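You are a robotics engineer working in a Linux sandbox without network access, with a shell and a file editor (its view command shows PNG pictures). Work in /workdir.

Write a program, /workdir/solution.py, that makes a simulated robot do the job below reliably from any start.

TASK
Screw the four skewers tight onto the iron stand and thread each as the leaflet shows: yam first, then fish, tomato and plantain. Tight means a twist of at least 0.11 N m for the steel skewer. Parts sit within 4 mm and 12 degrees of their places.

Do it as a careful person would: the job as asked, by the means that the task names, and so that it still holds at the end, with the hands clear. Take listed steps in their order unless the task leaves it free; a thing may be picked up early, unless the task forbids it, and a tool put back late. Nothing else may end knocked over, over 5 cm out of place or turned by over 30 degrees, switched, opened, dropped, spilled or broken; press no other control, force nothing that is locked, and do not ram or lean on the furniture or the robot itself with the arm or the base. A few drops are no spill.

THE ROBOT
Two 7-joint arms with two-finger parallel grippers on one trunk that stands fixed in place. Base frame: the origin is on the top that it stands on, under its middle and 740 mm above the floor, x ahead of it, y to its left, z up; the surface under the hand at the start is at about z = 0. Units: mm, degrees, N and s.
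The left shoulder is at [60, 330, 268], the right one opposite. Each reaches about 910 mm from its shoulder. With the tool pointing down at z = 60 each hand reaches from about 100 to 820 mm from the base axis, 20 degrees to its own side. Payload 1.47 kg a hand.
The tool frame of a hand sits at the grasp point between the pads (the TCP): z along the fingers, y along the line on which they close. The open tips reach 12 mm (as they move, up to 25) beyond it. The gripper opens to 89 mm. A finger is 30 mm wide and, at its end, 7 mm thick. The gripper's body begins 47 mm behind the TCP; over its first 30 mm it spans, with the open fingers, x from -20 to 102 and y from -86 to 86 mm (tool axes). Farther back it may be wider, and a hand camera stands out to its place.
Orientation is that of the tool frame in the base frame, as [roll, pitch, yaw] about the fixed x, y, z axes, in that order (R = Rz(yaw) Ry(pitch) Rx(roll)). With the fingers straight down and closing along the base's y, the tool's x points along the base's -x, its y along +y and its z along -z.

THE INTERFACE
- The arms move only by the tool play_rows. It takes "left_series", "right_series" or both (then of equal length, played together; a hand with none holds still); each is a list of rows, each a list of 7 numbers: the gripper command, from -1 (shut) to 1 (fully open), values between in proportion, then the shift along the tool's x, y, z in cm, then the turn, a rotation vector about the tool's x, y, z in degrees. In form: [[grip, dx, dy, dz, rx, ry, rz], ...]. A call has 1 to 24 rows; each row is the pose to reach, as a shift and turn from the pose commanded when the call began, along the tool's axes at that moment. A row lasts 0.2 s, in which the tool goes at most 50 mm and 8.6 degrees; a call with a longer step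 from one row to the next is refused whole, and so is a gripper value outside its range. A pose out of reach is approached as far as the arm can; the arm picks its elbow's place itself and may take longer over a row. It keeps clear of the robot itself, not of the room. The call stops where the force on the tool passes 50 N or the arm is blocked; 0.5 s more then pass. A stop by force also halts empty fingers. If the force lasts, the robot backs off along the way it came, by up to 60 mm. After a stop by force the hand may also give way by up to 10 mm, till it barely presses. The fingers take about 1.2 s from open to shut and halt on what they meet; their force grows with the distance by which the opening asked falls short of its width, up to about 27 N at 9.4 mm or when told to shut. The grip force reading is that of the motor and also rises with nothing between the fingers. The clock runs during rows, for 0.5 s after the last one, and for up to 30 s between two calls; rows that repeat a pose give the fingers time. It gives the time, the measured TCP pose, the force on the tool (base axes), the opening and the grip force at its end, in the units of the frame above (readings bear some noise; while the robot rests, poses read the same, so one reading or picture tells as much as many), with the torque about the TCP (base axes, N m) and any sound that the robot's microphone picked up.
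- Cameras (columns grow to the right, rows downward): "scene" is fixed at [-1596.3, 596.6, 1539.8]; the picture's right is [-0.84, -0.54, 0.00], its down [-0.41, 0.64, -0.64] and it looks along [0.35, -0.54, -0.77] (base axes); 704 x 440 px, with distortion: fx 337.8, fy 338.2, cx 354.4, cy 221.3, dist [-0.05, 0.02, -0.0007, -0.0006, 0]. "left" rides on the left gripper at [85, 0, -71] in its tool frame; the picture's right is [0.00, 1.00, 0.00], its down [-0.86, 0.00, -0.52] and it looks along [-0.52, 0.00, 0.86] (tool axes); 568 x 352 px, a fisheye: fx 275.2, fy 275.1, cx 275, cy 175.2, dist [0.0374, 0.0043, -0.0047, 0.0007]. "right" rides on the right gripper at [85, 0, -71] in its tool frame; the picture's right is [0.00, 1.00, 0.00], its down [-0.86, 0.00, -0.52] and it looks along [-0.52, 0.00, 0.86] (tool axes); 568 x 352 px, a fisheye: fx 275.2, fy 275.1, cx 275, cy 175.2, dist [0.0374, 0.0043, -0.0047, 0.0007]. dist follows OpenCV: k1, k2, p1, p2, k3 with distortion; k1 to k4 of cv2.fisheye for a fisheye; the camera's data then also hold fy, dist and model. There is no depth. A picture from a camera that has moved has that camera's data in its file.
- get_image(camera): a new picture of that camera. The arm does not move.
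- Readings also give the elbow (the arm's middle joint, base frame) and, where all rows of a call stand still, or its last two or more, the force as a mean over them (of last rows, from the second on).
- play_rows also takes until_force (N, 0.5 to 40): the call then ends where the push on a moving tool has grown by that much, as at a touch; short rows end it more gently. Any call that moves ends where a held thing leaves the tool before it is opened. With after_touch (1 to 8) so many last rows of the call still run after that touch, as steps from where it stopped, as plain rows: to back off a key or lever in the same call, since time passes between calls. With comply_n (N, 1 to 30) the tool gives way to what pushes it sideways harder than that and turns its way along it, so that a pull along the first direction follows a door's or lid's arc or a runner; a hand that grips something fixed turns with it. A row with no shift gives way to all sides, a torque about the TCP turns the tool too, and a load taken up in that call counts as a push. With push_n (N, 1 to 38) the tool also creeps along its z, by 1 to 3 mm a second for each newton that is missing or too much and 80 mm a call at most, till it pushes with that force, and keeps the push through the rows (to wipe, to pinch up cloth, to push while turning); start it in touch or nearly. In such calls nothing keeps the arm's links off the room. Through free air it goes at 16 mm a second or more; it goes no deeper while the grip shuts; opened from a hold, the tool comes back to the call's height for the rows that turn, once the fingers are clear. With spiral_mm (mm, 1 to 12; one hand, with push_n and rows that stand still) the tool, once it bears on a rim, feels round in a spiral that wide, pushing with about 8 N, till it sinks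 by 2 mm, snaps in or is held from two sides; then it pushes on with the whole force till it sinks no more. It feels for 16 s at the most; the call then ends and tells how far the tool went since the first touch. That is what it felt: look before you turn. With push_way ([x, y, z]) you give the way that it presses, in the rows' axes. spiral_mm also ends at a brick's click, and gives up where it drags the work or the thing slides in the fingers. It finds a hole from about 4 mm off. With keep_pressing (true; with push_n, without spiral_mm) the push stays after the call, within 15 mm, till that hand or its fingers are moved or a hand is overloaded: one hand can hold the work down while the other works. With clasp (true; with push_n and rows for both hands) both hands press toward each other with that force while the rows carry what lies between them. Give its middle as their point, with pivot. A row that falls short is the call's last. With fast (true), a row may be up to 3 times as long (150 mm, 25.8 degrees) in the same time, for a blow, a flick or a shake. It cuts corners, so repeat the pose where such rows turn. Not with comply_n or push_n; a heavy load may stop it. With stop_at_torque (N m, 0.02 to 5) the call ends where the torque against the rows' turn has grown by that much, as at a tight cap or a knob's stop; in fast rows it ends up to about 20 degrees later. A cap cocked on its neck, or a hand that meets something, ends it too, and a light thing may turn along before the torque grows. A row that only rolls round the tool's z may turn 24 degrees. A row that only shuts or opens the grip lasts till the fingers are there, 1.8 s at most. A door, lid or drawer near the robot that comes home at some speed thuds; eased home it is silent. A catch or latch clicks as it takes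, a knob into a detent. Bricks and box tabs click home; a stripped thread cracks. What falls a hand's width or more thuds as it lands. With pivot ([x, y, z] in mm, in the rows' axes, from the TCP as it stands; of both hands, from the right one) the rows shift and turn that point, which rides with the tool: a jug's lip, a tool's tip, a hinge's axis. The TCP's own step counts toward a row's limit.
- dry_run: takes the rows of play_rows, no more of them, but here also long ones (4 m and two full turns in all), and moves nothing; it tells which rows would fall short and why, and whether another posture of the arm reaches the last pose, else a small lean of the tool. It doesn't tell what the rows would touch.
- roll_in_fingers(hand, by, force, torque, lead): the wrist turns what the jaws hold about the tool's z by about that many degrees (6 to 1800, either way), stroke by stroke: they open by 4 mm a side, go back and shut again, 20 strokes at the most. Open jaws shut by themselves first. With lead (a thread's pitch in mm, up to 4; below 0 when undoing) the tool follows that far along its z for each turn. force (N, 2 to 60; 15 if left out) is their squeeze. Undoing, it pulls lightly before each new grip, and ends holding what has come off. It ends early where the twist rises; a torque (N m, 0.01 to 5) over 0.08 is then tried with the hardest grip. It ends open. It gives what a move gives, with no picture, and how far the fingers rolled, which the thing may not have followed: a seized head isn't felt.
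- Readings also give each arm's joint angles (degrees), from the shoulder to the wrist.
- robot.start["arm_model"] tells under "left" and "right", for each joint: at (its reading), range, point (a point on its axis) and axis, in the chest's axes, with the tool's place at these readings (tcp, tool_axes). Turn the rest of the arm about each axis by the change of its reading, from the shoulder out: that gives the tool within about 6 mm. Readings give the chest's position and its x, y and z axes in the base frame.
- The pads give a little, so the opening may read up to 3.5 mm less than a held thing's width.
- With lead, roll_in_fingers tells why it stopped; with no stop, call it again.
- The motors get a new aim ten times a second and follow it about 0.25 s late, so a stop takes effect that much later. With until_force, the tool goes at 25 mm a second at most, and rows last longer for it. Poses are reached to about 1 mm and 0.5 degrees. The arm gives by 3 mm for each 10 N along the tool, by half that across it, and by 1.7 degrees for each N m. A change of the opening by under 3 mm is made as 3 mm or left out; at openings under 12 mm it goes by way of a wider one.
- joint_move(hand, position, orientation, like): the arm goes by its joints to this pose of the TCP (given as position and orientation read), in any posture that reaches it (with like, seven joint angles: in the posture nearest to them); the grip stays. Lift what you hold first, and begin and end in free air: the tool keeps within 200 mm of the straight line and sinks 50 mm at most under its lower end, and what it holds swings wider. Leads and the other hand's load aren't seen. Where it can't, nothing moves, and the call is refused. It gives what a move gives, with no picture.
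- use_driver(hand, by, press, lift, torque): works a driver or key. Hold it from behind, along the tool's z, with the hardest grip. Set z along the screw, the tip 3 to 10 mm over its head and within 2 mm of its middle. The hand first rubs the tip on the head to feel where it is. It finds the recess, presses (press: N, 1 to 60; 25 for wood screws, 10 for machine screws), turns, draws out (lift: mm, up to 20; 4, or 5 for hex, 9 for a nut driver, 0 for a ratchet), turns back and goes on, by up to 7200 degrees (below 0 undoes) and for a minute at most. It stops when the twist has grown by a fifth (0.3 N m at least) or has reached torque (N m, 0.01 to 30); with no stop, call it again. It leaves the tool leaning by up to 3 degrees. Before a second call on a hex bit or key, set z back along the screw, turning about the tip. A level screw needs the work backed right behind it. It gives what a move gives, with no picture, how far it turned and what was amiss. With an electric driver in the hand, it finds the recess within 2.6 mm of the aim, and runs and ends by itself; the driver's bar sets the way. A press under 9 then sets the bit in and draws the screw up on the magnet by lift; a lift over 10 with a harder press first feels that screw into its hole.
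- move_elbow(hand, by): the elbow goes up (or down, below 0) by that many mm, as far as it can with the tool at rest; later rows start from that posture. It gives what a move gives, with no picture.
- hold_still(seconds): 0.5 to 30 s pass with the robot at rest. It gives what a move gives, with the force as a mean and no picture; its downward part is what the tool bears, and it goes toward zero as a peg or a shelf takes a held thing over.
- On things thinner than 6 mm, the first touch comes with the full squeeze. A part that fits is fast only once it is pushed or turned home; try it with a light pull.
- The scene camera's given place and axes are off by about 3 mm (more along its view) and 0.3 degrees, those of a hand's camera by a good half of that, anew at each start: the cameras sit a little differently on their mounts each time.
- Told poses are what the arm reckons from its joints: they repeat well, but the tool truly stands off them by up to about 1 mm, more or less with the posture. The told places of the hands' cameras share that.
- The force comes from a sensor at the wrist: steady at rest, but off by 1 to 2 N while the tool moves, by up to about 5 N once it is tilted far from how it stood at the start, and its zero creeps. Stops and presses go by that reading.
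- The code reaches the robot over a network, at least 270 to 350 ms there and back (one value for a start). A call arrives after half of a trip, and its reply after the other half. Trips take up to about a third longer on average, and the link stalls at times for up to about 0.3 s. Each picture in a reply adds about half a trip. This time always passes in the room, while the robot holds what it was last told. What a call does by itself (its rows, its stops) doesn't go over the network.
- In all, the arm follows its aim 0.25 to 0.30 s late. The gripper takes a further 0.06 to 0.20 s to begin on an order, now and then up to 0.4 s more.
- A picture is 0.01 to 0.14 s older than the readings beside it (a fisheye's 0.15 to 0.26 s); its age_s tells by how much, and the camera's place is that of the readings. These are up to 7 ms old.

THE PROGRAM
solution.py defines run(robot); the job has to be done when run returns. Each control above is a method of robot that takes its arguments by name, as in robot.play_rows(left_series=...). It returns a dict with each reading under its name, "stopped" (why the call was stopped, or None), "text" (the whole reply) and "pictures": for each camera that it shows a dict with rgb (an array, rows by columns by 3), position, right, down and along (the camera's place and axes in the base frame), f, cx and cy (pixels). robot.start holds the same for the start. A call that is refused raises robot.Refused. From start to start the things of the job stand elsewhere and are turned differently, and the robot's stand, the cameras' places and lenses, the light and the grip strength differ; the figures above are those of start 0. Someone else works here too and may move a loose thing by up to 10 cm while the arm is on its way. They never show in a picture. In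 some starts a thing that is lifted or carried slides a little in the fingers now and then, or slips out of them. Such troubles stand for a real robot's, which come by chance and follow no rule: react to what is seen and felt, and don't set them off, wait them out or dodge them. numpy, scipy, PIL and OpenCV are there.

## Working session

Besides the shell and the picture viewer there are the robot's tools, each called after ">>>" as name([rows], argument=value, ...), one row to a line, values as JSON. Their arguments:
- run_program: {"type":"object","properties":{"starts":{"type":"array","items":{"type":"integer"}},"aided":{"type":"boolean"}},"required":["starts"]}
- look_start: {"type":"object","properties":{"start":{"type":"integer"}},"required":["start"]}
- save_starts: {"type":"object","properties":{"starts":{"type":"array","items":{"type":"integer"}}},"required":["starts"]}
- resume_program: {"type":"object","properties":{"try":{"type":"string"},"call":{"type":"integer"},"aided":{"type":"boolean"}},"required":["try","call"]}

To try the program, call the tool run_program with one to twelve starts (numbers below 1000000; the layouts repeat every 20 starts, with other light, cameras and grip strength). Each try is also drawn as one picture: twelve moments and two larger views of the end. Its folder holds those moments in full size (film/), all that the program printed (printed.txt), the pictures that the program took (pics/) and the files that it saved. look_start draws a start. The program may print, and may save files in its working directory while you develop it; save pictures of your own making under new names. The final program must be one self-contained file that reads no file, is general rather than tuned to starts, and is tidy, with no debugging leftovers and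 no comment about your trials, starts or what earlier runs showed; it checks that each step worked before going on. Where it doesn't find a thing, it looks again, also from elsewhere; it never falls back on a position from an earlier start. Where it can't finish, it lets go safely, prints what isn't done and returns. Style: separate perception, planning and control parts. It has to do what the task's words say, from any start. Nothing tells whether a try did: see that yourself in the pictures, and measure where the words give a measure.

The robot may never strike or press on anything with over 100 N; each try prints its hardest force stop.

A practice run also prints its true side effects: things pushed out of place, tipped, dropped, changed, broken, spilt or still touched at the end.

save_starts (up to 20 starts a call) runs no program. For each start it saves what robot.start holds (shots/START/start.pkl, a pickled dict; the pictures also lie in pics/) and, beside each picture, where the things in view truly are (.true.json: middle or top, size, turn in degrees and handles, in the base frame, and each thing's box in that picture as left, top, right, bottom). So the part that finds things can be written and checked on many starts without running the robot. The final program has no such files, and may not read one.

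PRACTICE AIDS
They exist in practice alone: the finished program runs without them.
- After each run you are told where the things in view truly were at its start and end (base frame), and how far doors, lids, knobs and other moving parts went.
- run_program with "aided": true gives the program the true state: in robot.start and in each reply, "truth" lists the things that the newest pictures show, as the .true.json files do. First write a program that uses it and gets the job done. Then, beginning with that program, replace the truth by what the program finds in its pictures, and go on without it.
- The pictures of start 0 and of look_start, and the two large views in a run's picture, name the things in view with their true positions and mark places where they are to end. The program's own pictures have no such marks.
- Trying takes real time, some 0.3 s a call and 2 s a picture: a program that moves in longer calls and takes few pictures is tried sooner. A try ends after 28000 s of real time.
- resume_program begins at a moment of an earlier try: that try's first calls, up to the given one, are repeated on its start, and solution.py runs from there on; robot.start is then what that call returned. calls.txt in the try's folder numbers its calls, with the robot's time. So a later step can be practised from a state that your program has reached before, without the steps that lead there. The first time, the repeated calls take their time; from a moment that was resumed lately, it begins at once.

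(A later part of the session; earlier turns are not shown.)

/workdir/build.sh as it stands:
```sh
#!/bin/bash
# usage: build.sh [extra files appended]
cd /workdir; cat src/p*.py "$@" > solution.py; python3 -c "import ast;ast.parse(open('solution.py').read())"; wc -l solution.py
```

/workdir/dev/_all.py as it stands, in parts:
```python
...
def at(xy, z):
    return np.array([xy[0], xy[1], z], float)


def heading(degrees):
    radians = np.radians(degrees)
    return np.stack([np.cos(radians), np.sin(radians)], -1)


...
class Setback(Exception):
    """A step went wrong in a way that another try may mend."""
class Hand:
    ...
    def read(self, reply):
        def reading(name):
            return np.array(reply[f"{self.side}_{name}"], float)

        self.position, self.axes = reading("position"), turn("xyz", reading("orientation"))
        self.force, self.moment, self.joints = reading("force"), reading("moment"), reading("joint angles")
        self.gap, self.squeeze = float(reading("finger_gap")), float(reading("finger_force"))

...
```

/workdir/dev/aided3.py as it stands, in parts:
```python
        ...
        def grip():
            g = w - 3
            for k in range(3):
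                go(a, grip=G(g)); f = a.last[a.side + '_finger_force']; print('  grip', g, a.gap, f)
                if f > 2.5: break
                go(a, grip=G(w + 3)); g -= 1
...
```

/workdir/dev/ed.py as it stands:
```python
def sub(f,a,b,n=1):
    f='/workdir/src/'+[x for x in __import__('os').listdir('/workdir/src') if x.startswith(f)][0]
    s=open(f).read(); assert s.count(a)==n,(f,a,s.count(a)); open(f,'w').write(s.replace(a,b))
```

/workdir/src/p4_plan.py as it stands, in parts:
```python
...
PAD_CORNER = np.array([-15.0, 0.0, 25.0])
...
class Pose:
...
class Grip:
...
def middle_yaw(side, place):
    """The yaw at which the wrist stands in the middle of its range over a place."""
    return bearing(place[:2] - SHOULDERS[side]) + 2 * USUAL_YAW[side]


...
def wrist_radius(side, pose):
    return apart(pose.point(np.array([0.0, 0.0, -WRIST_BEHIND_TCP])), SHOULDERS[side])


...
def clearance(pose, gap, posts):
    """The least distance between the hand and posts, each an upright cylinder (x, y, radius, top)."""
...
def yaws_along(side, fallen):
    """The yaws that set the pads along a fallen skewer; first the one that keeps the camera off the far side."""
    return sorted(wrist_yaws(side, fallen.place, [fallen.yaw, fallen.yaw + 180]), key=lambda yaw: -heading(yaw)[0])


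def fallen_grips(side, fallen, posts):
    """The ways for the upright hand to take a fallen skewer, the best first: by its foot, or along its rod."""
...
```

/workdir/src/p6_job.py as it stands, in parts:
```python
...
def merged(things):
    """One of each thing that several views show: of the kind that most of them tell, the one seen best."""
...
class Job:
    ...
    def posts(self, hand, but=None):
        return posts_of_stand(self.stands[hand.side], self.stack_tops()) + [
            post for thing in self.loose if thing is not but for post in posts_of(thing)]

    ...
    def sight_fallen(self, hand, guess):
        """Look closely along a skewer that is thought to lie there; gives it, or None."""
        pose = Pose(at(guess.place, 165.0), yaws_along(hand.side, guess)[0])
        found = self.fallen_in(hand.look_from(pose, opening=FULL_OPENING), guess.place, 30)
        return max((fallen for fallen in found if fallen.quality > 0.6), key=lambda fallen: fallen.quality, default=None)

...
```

```bash
cd /workdir && tail -c +28900 src/p6_job.py; echo ------; cat dev/harness.py dev/x3.py dev/x6.py dev/x_common.py dev/lg.sh dev/ed.py; ls runs | tail -30
```

```text
 food, underside)
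        except Setback:
            if hand.holds():  # A piece that has slipped out over the tip may still have gone down the rod.
                raise
        if food.square:
            hand.set_opening(hand.gap + 3)  # It slides down between the pads, which keep it from spinning.
        hand.set_opening(food.width + 9)
        del self.taken_at[hand.side]
        if not self.sits_on_skewer(hand, index, food):
            raise Setback(f"the {food.name} doesn't show on its skewer")
        self.stacks[index].append(food)

    # ---- the whole ---------------------------------------------------------------------

    def free_hands(self):
        """Put what a hand still holds back where it was taken, open the fingers and lift the hands."""
        for hand in self.hands.values():
            if hand.position[2] > TRAVEL_HEIGHT - 20:
                hand.untangle()
            pose = self.taken_at.get(hand.side)
            if pose is not None and hand.holds():
                hand.travel(pose.shifted(25.0 * UP), height=250.0)
                self.set_down(hand, pose)
            self.taken_at.pop(hand.side, None)
            if hand.aim.position[2] < TRAVEL_HEIGHT:
                hand.set_opening(max(hand.opening, hand.gap + 10 * hand.holds()))
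                hand.rise()

    def persist(self, step, *arguments):
        """Try a step till it works, looking round afresh after each setback. Tells whether it worked."""
        for _ in range(TRIES):
            try:
                if self.upset:
                    self.free_hands()
                    for side in self.pale:
                        self.survey(side)
                self.upset = False
                step(*arguments)
                return True
            except Setback as setback:
                print(f"Setback: {setback}.")
                self.upset = True
        return False

    def thread_layer(self, food):
        below = list(LAYERS[:LAYERS.index(food)])
        side = self.side_of(self.all_of(food)[0].place) if self.all_of(food) else "left"
        self.persist(lambda: self.sight_stand(self.use(side)))
        for index in MOUNTING_ORDER:
            if self.stacks[index] == below:
                self.persist(self.thread, index, food)

    def work(self):
        if not self.persist(self.first_look):
            return
        for index in MOUNTING_ORDER:
            self.persist(self.mount, index)
        for food in LAYERS:
            self.thread_layer(food)

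    def leave(self):
        self.free_hands()
        for hand in self.hands.values():
            self.park(hand)

    def undone(self):
        for number, index in enumerate(MOUNTING_ORDER, 1):
            stack = self.stacks[index]
            if stack is None:
                yield f"skewer {number} is not on the stand and bears no food"
                continue
            if self.twists[index] < TIGHT:
                yield f"skewer {number} is not tight"
            if len(stack) < len(LAYERS):
                yield f"skewer {number} lacks " + ", ".join(food.name for food in LAYERS[len(stack):])


def run(robot):
    job = Job(robot)
    for part in (job.work, job.leave):
        try:
            part()
        except (Setback, robot.Refused) as trouble:
            print(f"Stopped: {trouble}.")
    undone = list(job.undone())
    twists = ", ".join(f"{job.twists[index]:.2f}" for index in MOUNTING_ORDER)
    print("Not done: " + "; ".join(undone) + "." if undone else f"Done. The skewers took {twists} N m.")
------


# ---------------- development harness (never in the final program) ----------------
import json as _json, time as _time, traceback as _tb, builtins as _b
_LOG = open('log.txt', 'w'); _META = []; _S = {'truth': None, 't': 0, 'n': 0, 'ctx': []}
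np.set_printoptions(suppress=True, precision=1, linewidth=200)
def _log(*a): _b.print('%6.1f #%d' % (_S['t'], _S['n']), *a, file=_LOG, flush=True)
def print(*a): _log('PRINT', *a); _b.print(*a)
class _Robot:
    def __init__(s, r): s.r = r; s.start = r.start; s.Refused = r.Refused; _S['truth'] = r.start.get('truth')
    def __getattr__(s, n):
        f = getattr(s.r, n)
        def call(**k):
            _S['n'] += 1
            r = f(**k); _S['t'] = r.get('t', _S['t']); _S['truth'] = r.get('truth', _S['truth'])
            if n in ('move_elbow', 'joint_move'): _log(n, k['hand'], np.round(r[k['hand'] + '_joint angles']), r[k['hand'] + '_position'])
            if r.get('stopped') and 'as much' not in r['stopped']: _log('STOP', r['stopped'][:120])
            for l in r['text'].split('\n'):
                if 'heard' in l or 'out of reach' in l or 'fall short' in l: _log('TEXT', l[:200])
            return r
        return call
def _short(x):
    if isinstance(x, Hand): return x.side
    if isinstance(x, Food): return x.name
    if isinstance(x, Grip): return 'Grip(%s %s lean %d open %d)' % (_short(x.thing), round(x.pose.yaw), x.pose.lean, x.opening)
    if isinstance(x, Piece): return '%s@%s/%.0f q%.2f' % (x.food.name, x.place, x.yaw, x.quality) + ('' if x.floor == 4 else ' floor %.1f' % x.floor)
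    if isinstance(x, Fallen): return 'fallen@%s/%.0f q%.2f' % (x.place, x.yaw, x.quality)
    if isinstance(x, Skewer): return 'sk@%s q%.2f' % (x.place, x.quality)
    if isinstance(x, Pose): return 'Pose(%s %.0f %.0f)' % (x.position, x.yaw, x.lean)
    if isinstance(x, View): return 'view'
    if isinstance(x, (tuple, list)): return '(' + ', '.join(_short(y) for y in x) + ')'
    if isinstance(x, float): return '%.2f' % x
    return str(x)
def _trace(owner, name, after=None, quiet=False):
    f = getattr(owner, name) if isinstance(owner, type) else owner[name]
    def g(*a, **k):
        _S['ctx'].append(name)
        try: r = f(*a, **k)
        finally: _S['ctx'].pop()
        if not quiet: _log(name, _short(a[1:]), '->', _short(r), after(*a) if after else '')
        return r
    setattr(owner, name, g) if isinstance(owner, type) else owner.__setitem__(name, g)
def _true(n): return [t for t in _S['truth'] or [] if n in t['name']]
def _stand(job, hand, *a):
    s = job.stands[hand.side]; t = _true('stand')
    return '%s %.2f' % (s.centre, s.yaw) + (' err %s %.1f' % (s.centre - t[0]['centre'][:2], wrap(s.yaw - t[0]['yaw'], 90)) if t else '') + (' mount %s' % hand.mount.error if a and not np.isscalar(a[0]) else '')
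def _state(job, hand, *a): return 'pos %s F %s gap %.1f sq %.1f q %s' % (hand.position, hand.force, hand.gap, hand.squeeze, hand.joints.round().astype(int))
_look = Hand.look
def _look2(h):
    v = _look(h)
    _META.append(dict(tag=_S['ctx'][-1] if _S['ctx'] else '', side=h.side, p=h.position.tolist(), R=h.axes.tolist(), gap=h.gap, t=_S['t'], n=_S['n'], mount=[h.mount.place.tolist(), h.mount.axes.tolist(), h.mount.error.tolist()], truth=[{k: t.get(k) for k in ('name', 'centre', 'yaw', 'tilt')} for t in _S['truth'] or []]))
    return v
Hand.look = _look2
for _n in ('calibrate', 'sight_stand'): _trace(Job, _n, _stand)
for _n in ('first_look', 'survey'): _trace(Job, _n, lambda j, *a: '%d: %s' % (len(j.loose), _short(sorted(j.loose, key=_short))))
for _n in ('turn_foot', 'grip_rod', 'feel_down', 'spin_down', 'grip_piece', 'hole_in_hand', 'lower_over_tip', 'set_down'): _trace(Job, _n, _state)
for _n in ('tighten', 'confirm', 'stand_is_in_place', 'sits_on_skewer', 'move_aside'): _trace(Job, _n)
for _n in ('survey_views', 'seat_skewer', 'carry_to_skewer'): _trace(Job, _n, quiet=True)
for _n in ('slide_of_held', 'shows_on_skewer'): _trace(globals(), _n)
_run = run
def run(robot):
    try: _run(_Robot(robot))
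    except Exception: _log(_tb.format_exc()); raise
    finally: _json.dump(_META, open('meta.json', 'w')); _log('END cpu %.0f' % _time.process_time())
for _n in ('find_fallen', 'sight_fallen', 'lay_ready'): _trace(Job, _n)
_trace(Job, 'close_on_fallen', _state)


# ---------------- practice only: topple some skewers first, to have cases for the recovery ----------------
def topple(job, count, rng):
    hand = job.use("left")
    for k in range(count):
        sk = nearest(job.all_of(Skewer), job.stands["left"].centre, np.inf)
        pose = rod_grip_pose("left", sk, job.posts(hand, but=sk))
        hand.travel(pose.at_height(175.0), opening=ROD_OPENING)
        foot = job.grip_rod(hand, sk); del job.taken_at["left"]
        place = sk.place + rng.uniform(8, 14) * heading(rng.uniform(0, 360))
        for _ in range(200):
            yaw = middle_yaw("left", place) + rng.uniform(-155, 155)
            goal = pose_putting(foot, at(place, 13.0), yaw, 30.0)
            if clearance(goal, 40.0, job.posts(hand)) > 8: break
        hand.rise(230.0, pace=15)
        hand.move(goal.at_height(230.0)); hand.move(goal, pace=20, settle=True)
        hand.set_opening(40.0); hand.rest(); hand.rise(230.0)
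        hand.move(Pose(hand.aim.position, 90.0))
        _log("TOPPLED", place, yaw)
_trace(globals(), 'topple', quiet=True)
def _prelude(robot):
    job = Job(robot); job.persist(job.first_look)
    rng = np.random.default_rng(int(abs(job.stands["left"].centre[0]) * 1000))
    topple(job, COUNT, rng)
    return job
COUNT = 4
def _run(robot):
    job = _prelude(robot)
    job.survey('left')
    for index in MOUNTING_ORDER:
        if not job.persist(job.mount, index): break
    job.leave(); print(job.twists)
TRIES = 3


def bare_hand(robot, side, yaw_hint=90.0):
    h = Hand.__new__(Hand); h.robot, h.side = robot, side
    h.read(robot.start); h.opening = h.gap; h.aim = Pose(h.position, yaw_hint); h.settled = True; h.adopt_measured()
    return h
np.set_printoptions(suppress=True, precision=2, linewidth=200)
#!/bin/bash
# usage: lg.sh run lines
tac /workdir/runs/$1/log.txt | sed '/TOPPLED/q' | tac | grep -v "approached as far as the arm can: row 1$\|move_elbow\|TOPPLED\|turn_foot\|survey\|stand_is_in\|sight_stand\|spin_down\|find_fallen\|lay_ready\|fallen over" | cut -c1-175 | head -${2:-40}
def sub(f,a,b,n=1):
    f='/workdir/src/'+[x for x in __import__('os').listdir('/workdir/src') if x.startswith(f)][0]
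    s=open(f).read(); assert s.count(a)==n,(f,a,s.count(a)); open(f,'w').write(s.replace(a,b))
021_start454
021_start455
021_start456
021_start457
021_start458
021_start459
022_start456
023_start456
024_start457
025_start460
025_start461
025_start462
025_start463
025_start465
025_start467
025_start469
025_start470
025_start471
025_start472
026_start462
027_start480
027_start482
027_start483
027_start485
027_start493
028_start469
029_start480
029_start483
030_start480
031_start480
```

```bash
cd /workdir && ./build.sh dev/harness.py && dev/lg.sh 031_start480 40; ls runs/031_start480 runs/031_start480/pics | tail -20; tail -5 runs/031_start480/calls.txt; grep -n TOPPLED runs/031_start480/log.txt
```

```text
1664 solution.py
 242.7 #124 sight_fallen (left, fallen@[299.4  54.4]/176 q0.96) -> fallen@[307.9  56. ]/179 q0.98 
 242.7 #124 PRINT Setback: the fingers find no hold on the fallen skewer.
 325.5 #169 sight_fallen (left, fallen@[299.2  53.9]/176 q0.96) -> fallen@[307.8  55. ]/177 q0.97 
 325.5 #169 PRINT Setback: the fingers find no hold on the fallen skewer.
 377.4 #202 PRINT A part is no longer where it was seen; looking for it again.
 383.5 #207 confirm (left, sk@[302.8  55.3] q0.62) -> False 
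 440.2 #234 sight_fallen (left, fallen@[299.7  54.6]/177 q0.97) -> fallen@[307.9  55.2]/178 q0.97 
 440.2 #234 PRINT Setback: the fingers find no hold on the fallen skewer.
 449.2 #239 PRINT [0.0, 0.0, 0.0, 0.0]
 449.2 #239 END cpu 48
252_left.json
252_left.png
254_left.json
254_left.png
256_left.json
256_left.png
259_left.json
259_left.png
261_left.json
261_left.png
263_left.json
263_left.png
265_left.json
265_left.png
267_left.json
267_left.png
269_left.json
269_left.png
273_left.json
273_left.png
235 442.2 s play_rows
236 443.3 s play_rows
237 444.3 s play_rows
238 445.6 s play_rows
239 449.2 s play_rows
7:  88.6 #46 TOPPLED [347.6  19.4] 173.19067646841665
9: 117.9 #61 TOPPLED [326.   79.9] 187.5208709144101
11: 148.3 #76 TOPPLED [341.5 133.1] 179.47089519483163
15: 179.6 #92 TOPPLED [329.3 192.1] 13.749529969813864
```

>>> run_program(starts=[469,462], aided=true)

```text
start 469: the program ran to its end; ended at 1286 s after 720 calls; force stops 0; side effects: none; picture: runs/032_start469/film.png
truly, at the start (base frame, mm): iron skewer stand middle [248.0, -94.0, 13.0], turned -83.0 degrees; yam chunk middle [209.0, 252.0, 15.0], turned -90.0 degrees; fish chunk middle [198.0, -262.0, 15.0], turned -90.0 degrees; cherry tomato middle [198.0, -328.0, 17.0], turned -90.0 degrees; plantain chunk middle [273.0, 252.0, 14.0], turned -90.0 degrees; yam chunk middle [209.0, 194.0, 15.0], turned -90.0 degrees; fish chunk middle [256.0, -262.0, 15.0], turned -90.0 degrees; cherry tomato middle [256.0, -328.0, 17.0], turned -90.0 degrees; plantain chunk middle [273.0, 194.0, 14.0], turned -90.0 degrees; yam chunk middle [209.0, 136.0, 15.0], turned -90.0 degrees; fish chunk middle [314.0, -262.0, 15.0], turned -90.0 degrees; cherry tomato middle [314.0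, -328.0, 17.0], turned -90.0 degrees; plantain chunk middle [273.0, 136.0, 14.0], turned -90.0 degrees; yam chunk middle [209.0, 78.0, 15.0], turned -90.0 degrees; fish chunk middle [372.0, -262.0, 15.0], turned -90.0 degrees; cherry tomato middle [372.0, -328.0, 17.0], turned -90.0 degrees
truly, at the end (base frame, mm): iron skewer stand middle [247.0, -93.0, 13.0], turned -83.0 degrees; yam chunk middle [280.0, -50.0, 43.0], turned -83.0 degrees; fish chunk middle [280.0, -50.0, 65.0], turned -83.0 degrees; cherry tomato middle [281.0, -49.0, 88.0], turned -83.0 degrees; plantain chunk middle [281.0, -50.0, 110.0], turned -82.0 degrees; yam chunk middle [203.0, -60.0, 43.0], turned -78.0 degrees; fish chunk middle [204.0, -59.0, 65.0], turned -87.0 degrees; cherry tomato middle [203.0, -59.0, 88.0], turned -83.0 degrees; plantain chunk middle [290.0, -127.0, 110.0], turned -89.0 degrees; yam chunk middle [291.0, -127.0, 43.0], turned -82.0 degrees; fish chunk middle [290.0, -126.0, 65.0], turned -90.0 degrees; cherry tomato middle [290.0, -126.0, 88.0], turned -83.0 degrees; plantain chunk middle [214.0, -137.0, 110.0], turned -82.0 degrees; yam chunk middle [214.0, -137.0, 43.0], turned -82.0 degrees; fish chunk middle [213.0, -137.0, 65.0], turned -83.0 degrees; cherry tomato middle [213.0, -136.0, 88.0], turned -88.0 degrees
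Done. The skewers took 0.27, 0.22, 0.25, 0.19 N m.

start 462: the program ran to its end; ended at 1139 s after 617 calls; force stops 0; side effects: none; picture: runs/032_start462/film.png
truly, at the start (base frame, mm): iron skewer stand middle [306.0, -188.0, 13.0], turned -87.0 degrees; yam chunk middle [259.0, 152.0, 15.0], turned -90.0 degrees; fish chunk middle [246.0, -359.0, 15.0], turned -86.0 degrees; cherry tomato middle [251.0, -425.0, 17.0], turned -86.0 degrees; plantain chunk middle [323.0, 152.0, 14.0], turned -90.0 degrees; yam chunk middle [259.0, 94.0, 15.0], turned -90.0 degrees; fish chunk middle [304.0, -355.0, 15.0], turned -86.0 degrees; cherry tomato middle [309.0, -421.0, 17.0], turned -86.0 degrees; plantain chunk middle [323.0, 94.0, 14.0], turned -90.0 degrees; yam chunk middle [259.0, 36.0, 15.0], turned -90.0 degrees; fish chunk middle [362.0, -351.0, 15.0], turned -86.0 degrees; cherry tomato middle [367.0, -416.0, 17.0], turned -86.0 degrees; plantain chunk middle [341.0, 34.0, 14.0], turned 171.0 degrees; yam chunk middle [259.0, -22.0, 15.0], turned -90.0 degrees; fish chunk middle [420.0, -346.0, 15.0], turned -86.0 degrees; cherry tomato middle [425.0, -412.0, 17.0], turned -86.0 degrees
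truly, at the end (base frame, mm): iron skewer stand middle [306.0, -188.0, 13.0], turned -87.0 degrees; yam chunk middle [343.0, -148.0, 43.0], turned -87.0 degrees; fish chunk middle [343.0, -148.0, 65.0], turned -87.0 degrees; cherry tomato middle [344.0, -146.0, 88.0], turned -82.0 degrees; plantain chunk middle [343.0, -147.0, 110.0], turned -86.0 degrees; yam chunk middle [266.0, -151.0, 43.0], turned -78.0 degrees; fish chunk middle [265.0, -151.0, 65.0], turned -88.0 degrees; cherry tomato middle [266.0, -150.0, 88.0], turned -77.0 degrees; plantain chunk middle [266.0, -151.0, 110.0], turned -86.0 degrees; yam chunk middle [347.0, -225.0, 43.0], turned -86.0 degrees; fish chunk middle [347.0, -225.0, 65.0], turned -86.0 degrees; plantain chunk middle [269.0, -229.0, 110.0], turned 173.0 degrees; yam chunk middle [270.0, -229.0, 43.0], turned -87.0 degrees; fish chunk middle [270.0, -229.0, 65.0], turned -87.0 degrees; cherry tomato middle [270.0, -228.0, 88.0], turned -83.0 degrees; plantain chunk middle [347.0, -225.0, 110.0], turned -74.0 degrees
Done. The skewers took 0.22, 0.20, 0.21, 0.18 N m.
```

```bash
cd /workdir && grep -n "PRINT\|STOP\|heard\|joint_move" runs/032_start462/log.txt runs/032_start469/log.txt; sed -n '/first_look/,$p' runs/032_start462/log.txt | grep -v move_elbow | cut -c1-200 | head -70
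```

```text
runs/032_start462/log.txt:180:1138.7 #617 PRINT Done. The skewers took 0.22, 0.20, 0.21, 0.18 N m.
runs/032_start469/log.txt:204:1286.0 #720 PRINT Done. The skewers took 0.27, 0.22, 0.25, 0.19 N m.
  56.5 #30 first_look () -> None 20: (fish@[ 246.1 -359.4]/6 q1.38, fish@[ 304.  -355.1]/3 q1.60, fish@[ 361.7 -350.6]/3 q1.62, fish@[ 419.8 -346.5]/3 q1.61, plantain@[323.6 -22.4]/0 q1.92, plantain@[
  65.3 #34 confirm (left, sk@[387.9 -21.9] q0.95) -> True 
  75.2 #40 grip_rod (left, sk@[387.9 -21.9] q0.95) -> [ 0.  -0.  91.1] pos [387.7 -21.4  95.1] F [-0.1  0.4  0. ] gap 4.8 sq 26.2 q [ 29  14  19 125  -6  43 -39]
  81.1 #44 stand_is_in_place (left, view) -> True 
  87.4 #46 feel_down (left, [ 0.  -0.  91.1], [ 269.6 -228.7]) -> 19.20 pos [ 269.5 -228.9  110.3] F [-0.3  0.7  0.2] gap 4.8 sq 25.5 q [ 51  33  22  94 -15  56 -12]
 151.8 #73 spin_down (left, 2, 6) -> None pos [ 270.3 -228.6  106.2] F [-0.1  0.6 -0.3] gap 16.1 sq 0.0 q [ 51  34  22  94 -14  56 -12]
 167.8 #81 turn_foot (left, [ 269.6 -228.7], (28.00)) -> 0.22 pos [ 273.7 -223.3   46.7] F [-0.4 -0.6  0.5] gap 35.5 sq 0.1 q [  17   46   47  113   31   24 -105]
 177.5 #88 turn_foot (left, [ 269.6 -228.7], (4.00, 4.00, 4.00)) -> 0.20 pos [ 274.1 -222.7   46.6] F [-0.4 -0.4  0.4] gap 35.5 sq 0.1 q [  16   46   48  113   30   24 -105]
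 183.1 #91 tighten (left, 2) -> 0.22 
 190.3 #95 sight_stand (left) -> None [ 306.9 -188. ] 2.75 err [0.9 0. ] -0.2
 194.8 #98 confirm (left, sk@[387.5  35.8] q0.93) -> True 
 204.7 #104 grip_rod (left, sk@[387.5  35.8] q0.93) -> [-0.9 -0.  91. ] pos [387.6  35.4  95. ] F [0.  0.3 0.1] gap 4.8 sq 26.1 q [ 24   7  18 133  -3  40 -46]
 210.8 #108 stand_is_in_place (left, view) -> True 
 221.3 #113 feel_down (left, [-0.9 -0.  91. ], [ 347.6 -225. ]) -> 20.70 pos [ 347.1 -225.9  111.7] F [-0.1  0.6  0.2] gap 4.8 sq 26.1 q [ 46  39  23  84 -16  60 -18]
 286.3 #140 spin_down (left, 3, 6) -> None pos [ 347.2 -225.5  106.4] F [-0.3  0.3 -0.1] gap 16.1 sq 0.0 q [ 46  39  23  85 -17  59 -17]
 302.1 #148 turn_foot (left, [ 347.6 -225. ], (28.00)) -> 0.18 pos [ 351.9 -219.2   46.6] F [-0.6 -0.7  0.6] gap 35.5 sq 0.2 q [ 10  54  49 102  12  32 -96]
 311.7 #155 turn_foot (left, [ 347.6 -225. ], (4.00, 4.00, 4.00)) -> 0.20 pos [ 351.7 -219.3   46.6] F [-0.7 -1.1  0.6] gap 35.5 sq 0.2 q [ 10  55  50 102  12  32 -96]
 317.4 #158 tighten (left, 3) -> 0.20 
 322.6 #161 TEXT left hand out of reach, approached as far as the arm can: row 1
 326.0 #163 sight_stand (left) -> None [ 306.8 -188. ] 3.00 err [ 0.8 -0. ] 0.0
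 331.1 #166 confirm (left, sk@[387.2  94.5] q0.90) -> True 
 341.1 #172 grip_rod (left, sk@[387.2  94.5] q0.90) -> [-0.   0.  90.8] pos [387.6  94.3  94.8] F [-0.6  0.   0.4] gap 4.8 sq 25.9 q [ 26   0  10 141   0  39 -54]
 347.2 #176 stand_is_in_place (left, view) -> True 
 354.8 #179 feel_down (left, [-0.   0.  90.8], [ 265.9 -151.2]) -> 19.30 pos [ 265.7 -150.9  110.1] F [-0.2  0.5  0.4] gap 4.8 sq 26.0 q [ 46  20  22 114 -10  48 -16]
 418.7 #206 spin_down (left, 1, 6) -> None pos [ 264.7 -151.3  106.2] F [0.  0.2 0.2] gap 16.1 sq 0.0 q [ 45  20  23 114 -10  48 -16]
 434.5 #214 turn_foot (left, [ 265.9 -151.2], (28.00)) -> 0.19 pos [ 270.6 -145.5   46.7] F [-0.7 -1.1  0.6] gap 35.5 sq 0.1 q [  38   26   16  123   67   40 -132]
 444.1 #221 turn_foot (left, [ 265.9 -151.2], (4.00, 4.00, 4.00)) -> 0.21 pos [ 270.4 -145.7   47. ] F [-0.5 -1.3  0.6] gap 35.5 sq 0.1 q [  38   26   17  123   66   40 -132]
 449.6 #224 tighten (left, 1) -> 0.21 
 456.8 #228 sight_stand (left) -> None [ 306.9 -188.3] 3.25 err [ 0.9 -0.3] 0.2
 462.0 #231 confirm (left, sk@[387.  152.7] q0.84) -> True 
 471.9 #237 grip_rod (left, sk@[387.  152.7] q0.84) -> [ 0.2  0.  91.3] pos [387.4 152.6  95.3] F [-0.7  0.1  0. ] gap 4.8 sq 26.6 q [ 30  -5  -2 147   0  38 -61]
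 478.3 #241 stand_is_in_place (left, view) -> True 
 484.7 #243 feel_down (left, [ 0.2  0.  91.3], [ 343.5 -147.3]) -> 18.90 pos [ 343.3 -146.9  110.2] F [-0.3  0.3  0. ] gap 4.8 sq 25.9 q [ 50  24  11 106  -6  50 -27]
 549.1 #270 spin_down (left, 0, 6) -> None pos [ 344.4 -147.6  107. ] F [0.1 0.  0.1] gap 16.1 sq 0.0 q [ 50  24  11 106  -6  50 -27]
 564.6 #278 turn_foot (left, [ 343.5 -147.3], (28.00)) -> 0.18 pos [ 348.6 -142.    46.9] F [-0.6 -1.1  0.8] gap 35.5 sq 0.2 q [  31   33   16  113   55   45 -128]
 574.0 #285 turn_foot (left, [ 343.5 -147.3], (4.00, 4.00, 4.00)) -> 0.18 pos [ 347.9 -141.3   47.2] F [-0.8 -0.9  0.8] gap 35.5 sq 0.2 q [  30   33   17  113   55   45 -127]
 579.8 #288 tighten (left, 0) -> 0.18 
 587.0 #292 sight_stand (left) -> None [ 306.9 -188.1] 3.00 err [ 0.9 -0.1] 0.0
 594.9 #296 sight_stand (left) -> None [ 306.8 -188.1] 3.00 err [ 0.8 -0.1] 0.0
 599.4 #299 confirm (left, yam@[259.2 -21.5]/0 q1.95) -> True 
 605.6 #302 grip_piece (left, Grip(yam@[259.2 -21.5]/0 q1.95 90 lean 0 open 45)) -> None pos [259.6 -21.6  31.2] F [-0.2  0.2  0.4] gap 29.5 sq 6.4 q [ 50  10  10 143  -4  27 -27]
 606.9 #304 hole_in_hand (left, yam@[259.2 -21.5]/0 q1.95) -> [-0.3  0.   5.2] pos [259.6 -21.6  31.2] F [0.  0.2 0.7] gap 29.5 sq 6.0 q [ 50  10  10 143  -4  27 -27]
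 611.9 #307 slide_of_held ([-0.3  0.   5.2]) -> (4.58, 0.99) 
 611.9 #307 stand_is_in_place (left, view) -> True 
 618.3 #309 lower_over_tip (left, [-0.3  0.  31.8], 97.00) -> True pos [ 269.5 -228.8   96.8] F [0.  0.1 0.1] gap 29.5 sq 6.2 q [ 60  33  12  95  -8  53 -13]
 623.1 #313 shows_on_skewer (yam, [ 270.  -228.9], 54.00) -> 1.00 
 623.1 #313 sits_on_skewer (left, 2, yam) -> True 
 628.0 #316 confirm (left, yam@[258.7  36.2]/0 q1.88) -> True 
 634.2 #319 grip_piece (left, Grip(yam@[258.7  36.2]/0 q1.88 90 lean 0 open 45)) -> None pos [258.9  35.9  31.4] F [0.  0.2 0.7] gap 29.5 sq 6.4 q [ 50   3   6 153  -1  24 -34]
 635.5 #321 hole_in_hand (left, yam@[258.7  36.2]/0 q1.88) -> [-0.6  0.   5.4] pos [258.9  35.9  31.4] F [0.2 0.1 0.7] gap 29.5 sq 6.6 q [ 50   3   6 153  -1  24 -34]
 641.0 #324 slide_of_held ([-0.6  0.   5.4]) -> (1.79, 1.00) 
 641.0 #324 stand_is_in_place (left, view) -> True 
 647.3 #326 lower_over_tip (left, [-0.6  0.  29.2], 97.00) -> True pos [ 347.5 -225.6   97.2] F [-0.1  0.3 -0.1] gap 29.5 sq 6.4 q [ 56  38   8  85  -6  57 -21]
 652.3 #330 shows_on_skewer (yam, [ 347.7 -224.9], 54.00) -> 1.00 
 652.3 #330 sits_on_skewer (left, 3, yam) -> True 
 657.6 #333 confirm (left, yam@[258.6  94.3]/3 q1.80) -> True 
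 663.5 #336 grip_piece (left, Grip(yam@[258.6  94.3]/3 q1.80 93 lean 0 open 45)) -> None pos [259.   94.5  31.5] F [0.1 0.1 0.6] gap 30.0 sq 7.6 q [ 48  -5   2 162   1  22 -38]
 664.8 #338 hole_in_hand (left, yam@[258.6  94.3]/3 q1.80) -> [-0.1  0.   5.5] pos [259.   94.5  31.5] F [ 0.2 -0.1  0.6] gap 30.0 sq 7.4 q [ 48  -5   2 162   1  22 -38]
 670.2 #341 slide_of_held ([-0.1  0.   5.5]) -> (-0.47, 0.99) 
 670.2 #341 stand_is_in_place (left, view) -> True 
 676.5 #343 lower_over_tip (left, [-0.1  0.  27.5], 97.00) -> True pos [ 265.8 -151.1   97. ] F [0.  0.2 0.1] gap 30.0 sq 7.1 q [ 56  20  11 114  -5  46 -17]
 681.3 #347 shows_on_skewer (yam, [ 266.  -151.3], 54.00) -> 1.00 
 681.3 #347 sits_on_skewer (left, 1, yam) -> True 
 686.5 #350 confirm (left, yam@[258.8 152.5]/0 q1.83) -> True 
 692.4 #353 grip_piece (left, Grip(yam@[258.8 152.5]/0 q1.83 90 lean 0 open 45)) -> None pos [258.7 152.9  31.3] F [0.2 0.  0.4] gap 29.5 sq 6.3 q [ 45 -12  -4 170  -2  22 -47]
 693.7 #355 hole_in_hand (left, yam@[258.8 152.5]/0 q1.83) -> [ 0.2 -0.   5.3] pos [258.7 152.9  31.3] F [0.1 0.2 0.4] gap 29.5 sq 6.4 q [ 45 -12  -4 170  -2  22 -47]
 699.3 #358 slide_of_held ([ 0.2 -0.   5.3]) -> (0.09, 0.99) 
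 699.3 #358 stand_is_in_place (left, view) -> True 
 705.7 #360 lower_over_tip (left, [ 0.2  0.  27.4], 97.00) -> True pos [ 343.6 -147.    96.9] F [0.3 0.2 0.1] gap 29.5 sq 6.7 q [ 54  25   6 106  -4  49 -25]
 710.5 #364 shows_on_skewer (yam, [ 343.6 -147.2], 54.00) -> 1.00 
```

View /workdir/runs/032_start462/film.png

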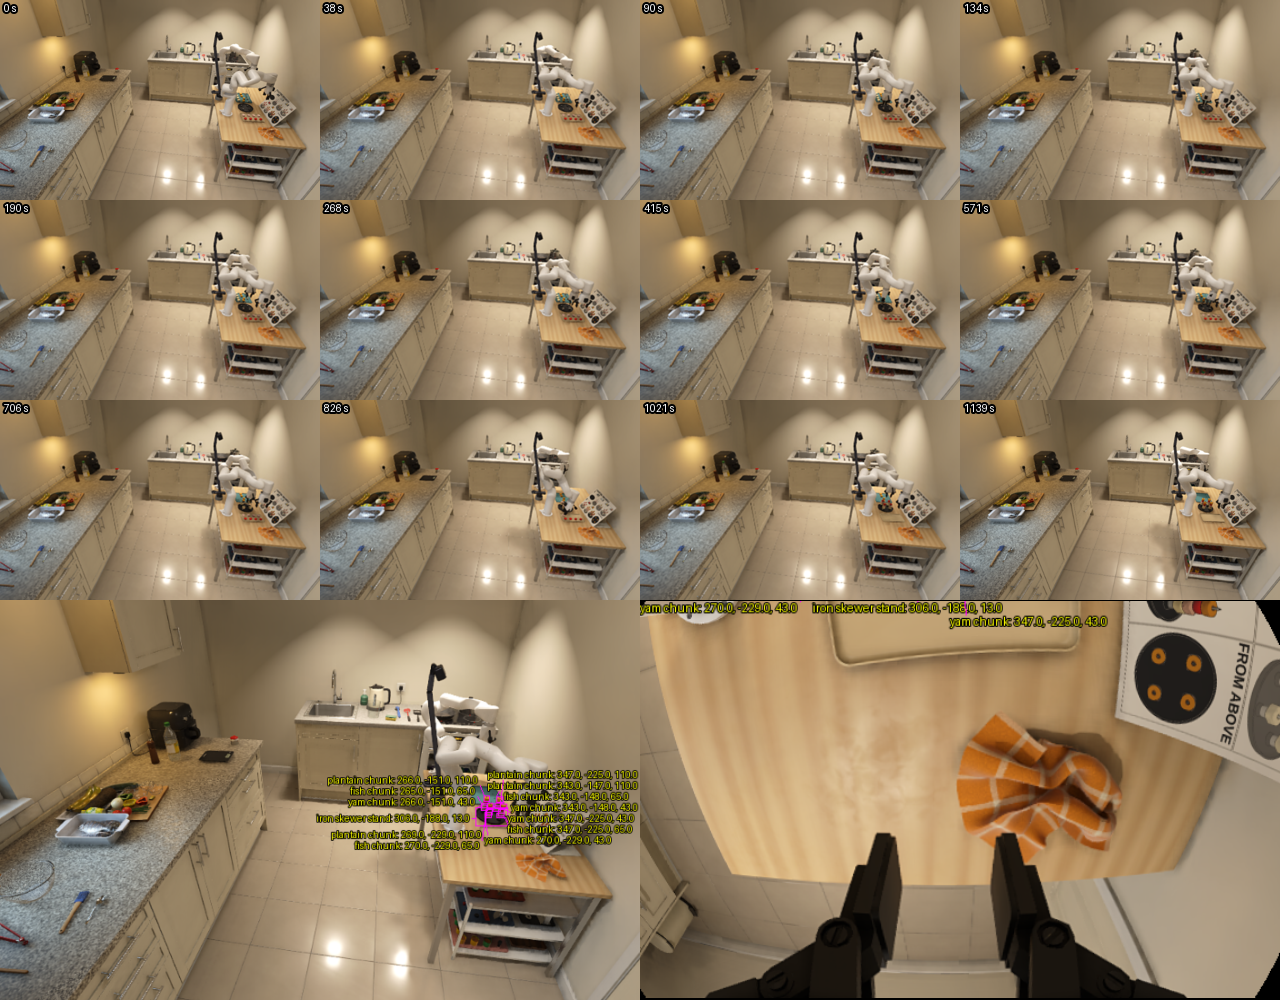

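```bash
cd /workdir && cat dev/t5.py; python3 dev/t5.py '025_*' 2>&1 | tail -30; python3 dev/t5.py '032_*' | tail
```

```text
from rv import *
for d in sorted(glob.glob('/workdir/runs/'+sys.argv[1])):
    M=meta(d); out={}
    for m in M:
        st=tr(m,'stand')
        if not st: continue
        st=st[0]
        for t in m['truth']:
            if t is not st and apart(t['centre'],st['centre'])<70 and 35<t['centre'][2]<118 and m['tag']=='sits_on_skewer':
                k=int(((bearing(np.array(t['centre'][:2])-st['centre'][:2])-st['yaw'])%360)//90)
                out[(t['name'][:4],k)]=(round(wrap(t['yaw']-st['yaw'],90)),t['tilt'],t['centre'][2])
    print(d[-3:],' | '.join(n+' '+' '.join('%d/%d'%out[(n,k)][:2] if (n,k) in out else '-' for k in range(4)) for n in('yam ','fish','cher','plan')))
460 yam  1/0 4/0 6/0 9/0 | fish 1/0 -2/0 -3/0 4/0 | cher 0/0 0/0 1/0 3/0 | plan 1/0 - 1/0 2/0
461 yam  1/0 -1/0 6/0 0/0 | fish -5/0 -1/0 -5/0 -2/0 | cher -1/0 -1/0 -4/0 -8/0 | plan -1/0 - -1/0 0/0
462 yam  0/0 - 7/0 3/0 | fish 0/0 - 0/0 1/0 | cher 5/0 - 4/0 -8/0 | plan -10/0 - 3/0 -
463 yam  9/0 1/0 0/0 0/0 | fish 0/0 0/0 1/0 0/0 | cher -7/0 -9/0 -9/0 -11/0 | plan 0/0 - 0/0 4/0
465 yam  -3/0 5/0 10/0 3/0 | fish -2/0 0/0 -4/0 3/0 | cher -9/0 -9/0 32/0 -10/0 | plan 37/0 6/0 -2/0 36/0
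467 yam  0/0 0/0 1/0 3/0 | fish -2/0 0/0 8/0 0/0 | cher -6/0 -1/0 -3/0 -2/0 | plan 0/0 1/0 5/0 -
469 yam  - - - - | fish - - - - | cher - - - - | plan - - - -
470 yam  1/0 4/0 -3/0 0/0 | fish 1/0 4/0 1/0 0/0 | cher -4/0 -3/0 -4/0 -4/0 | plan 0/0 22/0 0/0 -
471 yam  -1/0 -1/0 -1/0 -1/0 | fish -10/0 -4/0 -2/0 2/0 | cher -7/0 -8/0 -3/0 -3/0 | plan 1/0 1/0 1/0 -
472 yam  0/0 1/0 5/0 6/0 | fish -1/0 1/0 1/0 -3/0 | cher -1/0 0/0 0/0 0/0 | plan 0/0 0/0 0/0 -
462 yam  1/0 0/0 9/0 0/0 | fish 1/0 0/0 -1/0 0/0 | cher 5/0 5/0 10/0 4/0 | plan - 1/0 1/0 -10/0
469 yam  1/0 0/0 5/0 1/0 | fish -7/0 0/0 -4/0 0/0 | cher 0/0 0/0 0/0 -5/0 | plan -6/0 1/0 - 1/0
```

```bash
cd /workdir && python3 dev/rv.py 031_start480:124,118,122
```

```text
/workdir/runs/031_start480/pics/153_left.png sight_fallen [299.6  55.5 164.5]
/workdir/runs/031_start480/pics/144_left.png find_fallen [329.6 160.6 239.7]
/workdir/runs/031_start480/pics/149_left.png find_fallen [479.8 300.2 240.2]
```

View /workdir/pics/a.png

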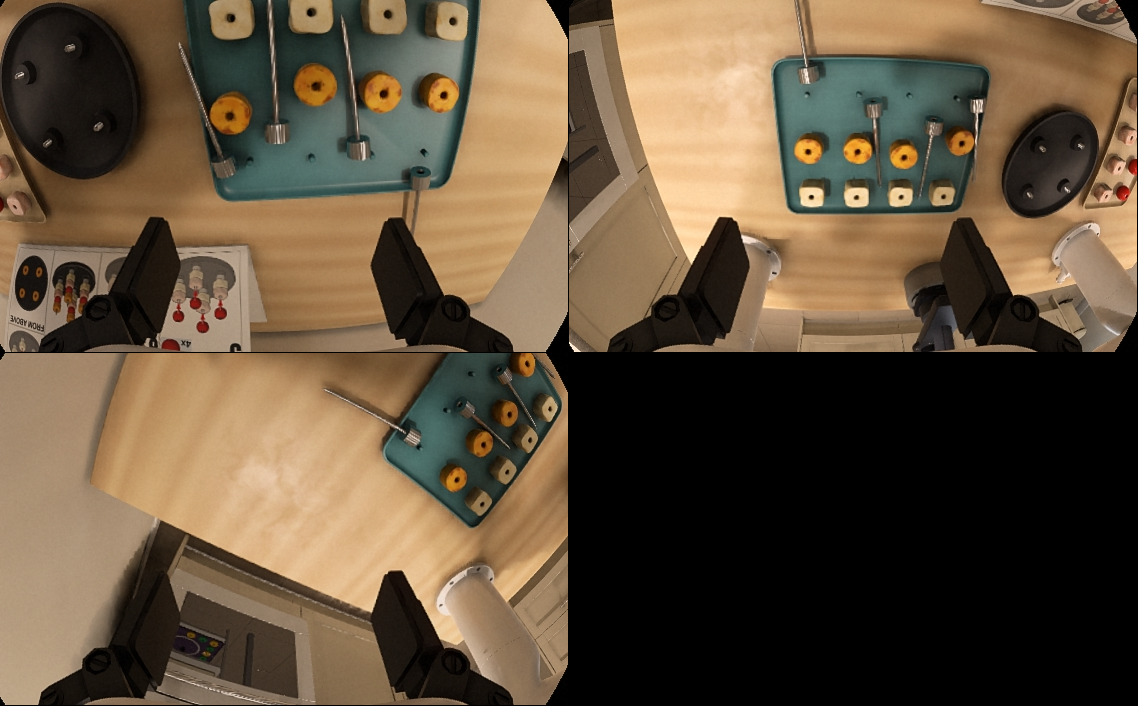

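```bash
cd /workdir/dev && cat > /tmp/e.py <<'EOF'
from ed import sub
sub('p4','''def fallen_grips(side, fallen, posts):
    """The ways for the upright hand to take a fallen skewer, the best first: by its foot, or along its rod."""
    grips = []
    for along, opening in ((-5.0, 34.0), (32.0, 18.0), (52.0, 18.0), (72.0, 18.0)):
        for yaw in yaws_along(side, fallen):
            pose = Pose(at(fallen.place + along * heading(fallen.yaw), PAD_CORNER[2] + 2), yaw)
            room = clearance(pose, opening, posts)
            if room > 0.5:
                grips.append(Grip(fallen, pose, opening, min(room, 3.0) - along / 50))
                break
    return sorted(grips, key=lambda grip: -grip.merit)
''','''def fallen_grips(side, fallen, posts):
    """The ways for the upright hand to take a fallen skewer, the best first: by its foot, or along its rod."""
    grips = []
    for along, opening in ((-4.0, 34.0), (-13.0, 30.0), (32.0, 16.0), (52.0, 16.0), (72.0, 16.0)):
        pose = Pose(at(fallen.place + along * heading(fallen.yaw), PAD_CORNER[2] + 2), yaws_along(side, fallen)[0])
        room = clearance(pose, opening, thinned(posts, BRUSH))
        if room > 0.5:
            grips.append(Grip(fallen, pose, opening, min(room, BRUSH + 2) - abs(along) / 40))
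    return sorted(grips, key=lambda grip: -grip.merit)
''')
sub('p4','''    posts = [(x, y, radius - brush, top) for x, y, radius, top in posts]
    yaws = piece.yaw''','''    posts = thinned(posts, brush)
    yaws = piece.yaw''')
sub('p4','''def posts_of(thing):''','''def thinned(posts, by):
    return [(x, y, radius - by, top) for x, y, radius, top in posts]


def posts_of(thing):''')
sub('p4','''FINGER_ROOM = 52.0
''','''FINGER_ROOM, BRUSH = 52.0, 3.0
''')
sub('p6','''for brush in (0.0, 3.0):''','''for brush in (0.0, BRUSH):''')
sub('p6','''        for guess in merged(found)[:3]:
            fallen = self.sight_fallen(hand, guess)
            if fallen is not None:
                return fallen
        self.not_confirmed.clear()
        raise Setback("no loose skewer is in sight")
''','''        for guess in merged(found)[:4]:
            fallen = self.sight_fallen(hand, guess)
            if fallen is not None and fallen_grips(hand.side, fallen, self.posts(hand)):
                return fallen
        self.not_confirmed.clear()
        raise Setback("no loose skewer is in sight with room for the fingers round it")
''')
EOF
python3 /tmp/e.py 2>&1 || PYTHONPATH=. python3 /tmp/e.py; cd ..; ./build.sh dev/harness.py dev/x3.py dev/x6.py
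```

```text
Traceback (most recent call last):
  File "/tmp/e.py", line 1, in <module>
    from ed import sub
ModuleNotFoundError: No module named 'ed'
1700 solution.py
```

>>> run_program(starts=[480], aided=true)

```text
start 480: the program crashed; ended at 178 s after 89 calls; force stops 0; side effects: roast skewer0 is still touched; picture: runs/033_start480/film.png
truly, at the start (base frame, mm): iron skewer stand middle [247.0, -154.0, 13.0], turned -84.0 degrees; yam chunk middle [209.0, 202.0, 15.0], turned -90.0 degrees; fish chunk middle [198.0, -312.0, 15.0], turned -90.0 degrees; cherry tomato middle [198.0, -378.0, 17.0], turned -90.0 degrees; plantain chunk middle [273.0, 202.0, 14.0], turned -90.0 degrees; yam chunk middle [209.0, 144.0, 15.0], turned -90.0 degrees; fish chunk middle [256.0, -312.0, 15.0], turned -90.0 degrees; cherry tomato middle [256.0, -378.0, 17.0], turned -90.0 degrees; plantain chunk middle [273.0, 144.0, 14.0], turned -90.0 degrees; yam chunk middle [209.0, 86.0, 15.0], turned -90.0 degrees; fish chunk middle [314.0, -312.0, 15.0], turned -90.0 degrees; cherry tomato middle [314.0, -378.0, 17.0], turned -90.0 degrees; plantain chunk middle [273.0, 86.0, 14.0], turned -90.0 degrees; yam chunk middle [209.0, 28.0, 15.0], turned -90.0 degrees; fish chunk middle [372.0, -312.0, 15.0], turned -90.0 degrees; cherry tomato middle [372.0, -378.0, 17.0], turned -90.0 degrees
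truly, at the end (base frame, mm): iron skewer stand middle [247.0, -154.0, 13.0], turned -84.0 degrees; yam chunk middle [209.0, 202.0, 15.0], turned -90.0 degrees; fish chunk middle [198.0, -312.0, 15.0], turned -90.0 degrees; cherry tomato middle [198.0, -378.0, 17.0], turned -90.0 degrees; plantain chunk middle [273.0, 203.0, 14.0], turned -90.0 degrees; yam chunk middle [209.0, 144.0, 15.0], turned -90.0 degrees; fish chunk middle [256.0, -312.0, 15.0], turned -90.0 degrees; cherry tomato middle [256.0, -378.0, 17.0], turned -90.0 degrees; plantain chunk middle [262.0, 172.0, 14.0], turned -121.0 degrees; yam chunk middle [209.0, 84.0, 15.0], turned -89.0 degrees; fish chunk middle [314.0, -312.0, 15.0], turned -90.0 degrees; cherry tomato middle [314.0, -378.0, 17.0], turned -90.0 degrees; plantain chunk middle [273.0, 86.0, 14.0], turned -90.0 degrees; yam chunk middle [209.0, 28.0, 15.0], turned -90.0 degrees; fish chunk middle [372.0, -312.0, 15.0], turned -90.0 degrees; cherry tomato middle [372.0, -378.0, 17.0], turned -90.0 degrees
Traceback (most recent call last):
  File "solution.py", line 1662, in run
    try: _run(_Robot(robot))
         ~~~~^^^^^^^^^^^^^^^
  File "solution.py", line 1695, in _run
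    job = _prelude(robot)
  File "solution.py", line 1691, in _prelude
    topple(job, COUNT, rng)
    ~~~~~~^^^^^^^^^^^^^^^^^
  File "solution.py", line 1638, in g
    try: r = f(*a, **k)
             ~^^^^^^^^^
  File "solution.py", line 1683, in topple
    hand.move(goal.at_height(230.0)); hand.move(goal, pace=20, settle=True)
                                      ~~~~~~~~~^^^^^^^^^^^^^^^^^^^^^^^^^^^^
  File "solution.py", line 875, in move
    return all(self.play(poses[row:row + ROWS_A_CALL], touch) for row in range(0, len(poses), ROWS_A_CALL))
  File "solution.py", line 875, in <genexpr>
    return all(self.play(poses[row:row + ROWS_A_CALL], touch) for row in range(0, len(poses), ROWS_A_CALL))
               ~~~~~~~~~^^^^^^^^^^^^^^^^^^^^^^^^^^^^^^^^^^^^^
  File "solution.py", line 860, in play
    raise Setback(f"the {self.side} hand {stop or 'fell short of its pose'}")
<run_path>.Setback: the left hand fell short of its pose
```

```bash
cd /workdir && python3 - <<'EOF'
s=open('dev/x3.py').read()
s=s.replace("if clearance(goal, 40.0, job.posts(hand)) > 8: break","if clearance(goal, 40.0, job.posts(hand)) > 8 and wrist_radius('left', goal) > 270 and abs(yaw - middle_yaw('left', place)) < 135: break")
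open('dev/x3.py','w').write(s)
EOF
./build.sh dev/harness.py dev/x3.py dev/x6.py
```

```text
1700 solution.py
```

>>> run_program(starts=[480], aided=true)

```text
start 480: the program ran to its end; ended at 620 s after 316 calls; force stops 0; side effects: none; picture: runs/034_start480/film.png
truly, at the start (base frame, mm): iron skewer stand middle [247.0, -154.0, 13.0], turned -84.0 degrees; yam chunk middle [209.0, 202.0, 15.0], turned -90.0 degrees; fish chunk middle [198.0, -312.0, 15.0], turned -90.0 degrees; cherry tomato middle [198.0, -378.0, 17.0], turned -90.0 degrees; plantain chunk middle [273.0, 202.0, 14.0], turned -90.0 degrees; yam chunk middle [209.0, 144.0, 15.0], turned -90.0 degrees; fish chunk middle [256.0, -312.0, 15.0], turned -90.0 degrees; cherry tomato middle [256.0, -378.0, 17.0], turned -90.0 degrees; plantain chunk middle [273.0, 144.0, 14.0], turned -90.0 degrees; yam chunk middle [209.0, 86.0, 15.0], turned -90.0 degrees; fish chunk middle [314.0, -312.0, 15.0], turned -90.0 degrees; cherry tomato middle [314.0, -378.0, 17.0], turned -90.0 degrees; plantain chunk middle [273.0, 86.0, 14.0], turned -90.0 degrees; yam chunk middle [209.0, 28.0, 15.0], turned -90.0 degrees; fish chunk middle [372.0, -312.0, 15.0], turned -90.0 degrees; cherry tomato middle [372.0, -378.0, 17.0], turned -90.0 degrees
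truly, at the end (base frame, mm): iron skewer stand middle [247.0, -154.0, 13.0], turned -84.0 degrees; yam chunk middle [209.0, 202.0, 15.0], turned -90.0 degrees; fish chunk middle [198.0, -312.0, 15.0], turned -90.0 degrees; cherry tomato middle [198.0, -378.0, 17.0], turned -90.0 degrees; plantain chunk middle [273.0, 203.0, 14.0], turned -90.0 degrees; yam chunk middle [209.0, 144.0, 15.0], turned -90.0 degrees; fish chunk middle [256.0, -312.0, 15.0], turned -90.0 degrees; cherry tomato middle [256.0, -378.0, 17.0], turned -90.0 degrees; plantain chunk middle [271.0, 144.0, 14.0], turned -89.0 degrees; yam chunk middle [208.0, 86.0, 15.0], turned -90.0 degrees; fish chunk middle [314.0, -312.0, 15.0], turned -90.0 degrees; cherry tomato middle [314.0, -378.0, 17.0], turned -90.0 degrees; plantain chunk middle [270.0, 88.0, 14.0], turned -89.0 degrees; yam chunk middle [208.0, 28.0, 15.0], turned -90.0 degrees; fish chunk middle [372.0, -312.0, 15.0], turned -90.0 degrees; cherry tomato middle [372.0, -378.0, 17.0], turned -90.0 degrees
A skewer has fallen over; standing it up again.
Setback: the fingers find no hold on the fallen skewer.
A skewer has fallen over; standing it up again.
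Setback: the fallen skewer doesn't show where it was laid.
A skewer has fallen over; standing it up again.
A part is no longer where it was seen; looking for it again.
A skewer has fallen over; standing it up again.
Setback: the fallen skewer doesn't show where it was laid.
[0.0, 0.0, 0.0, 0.0]
```

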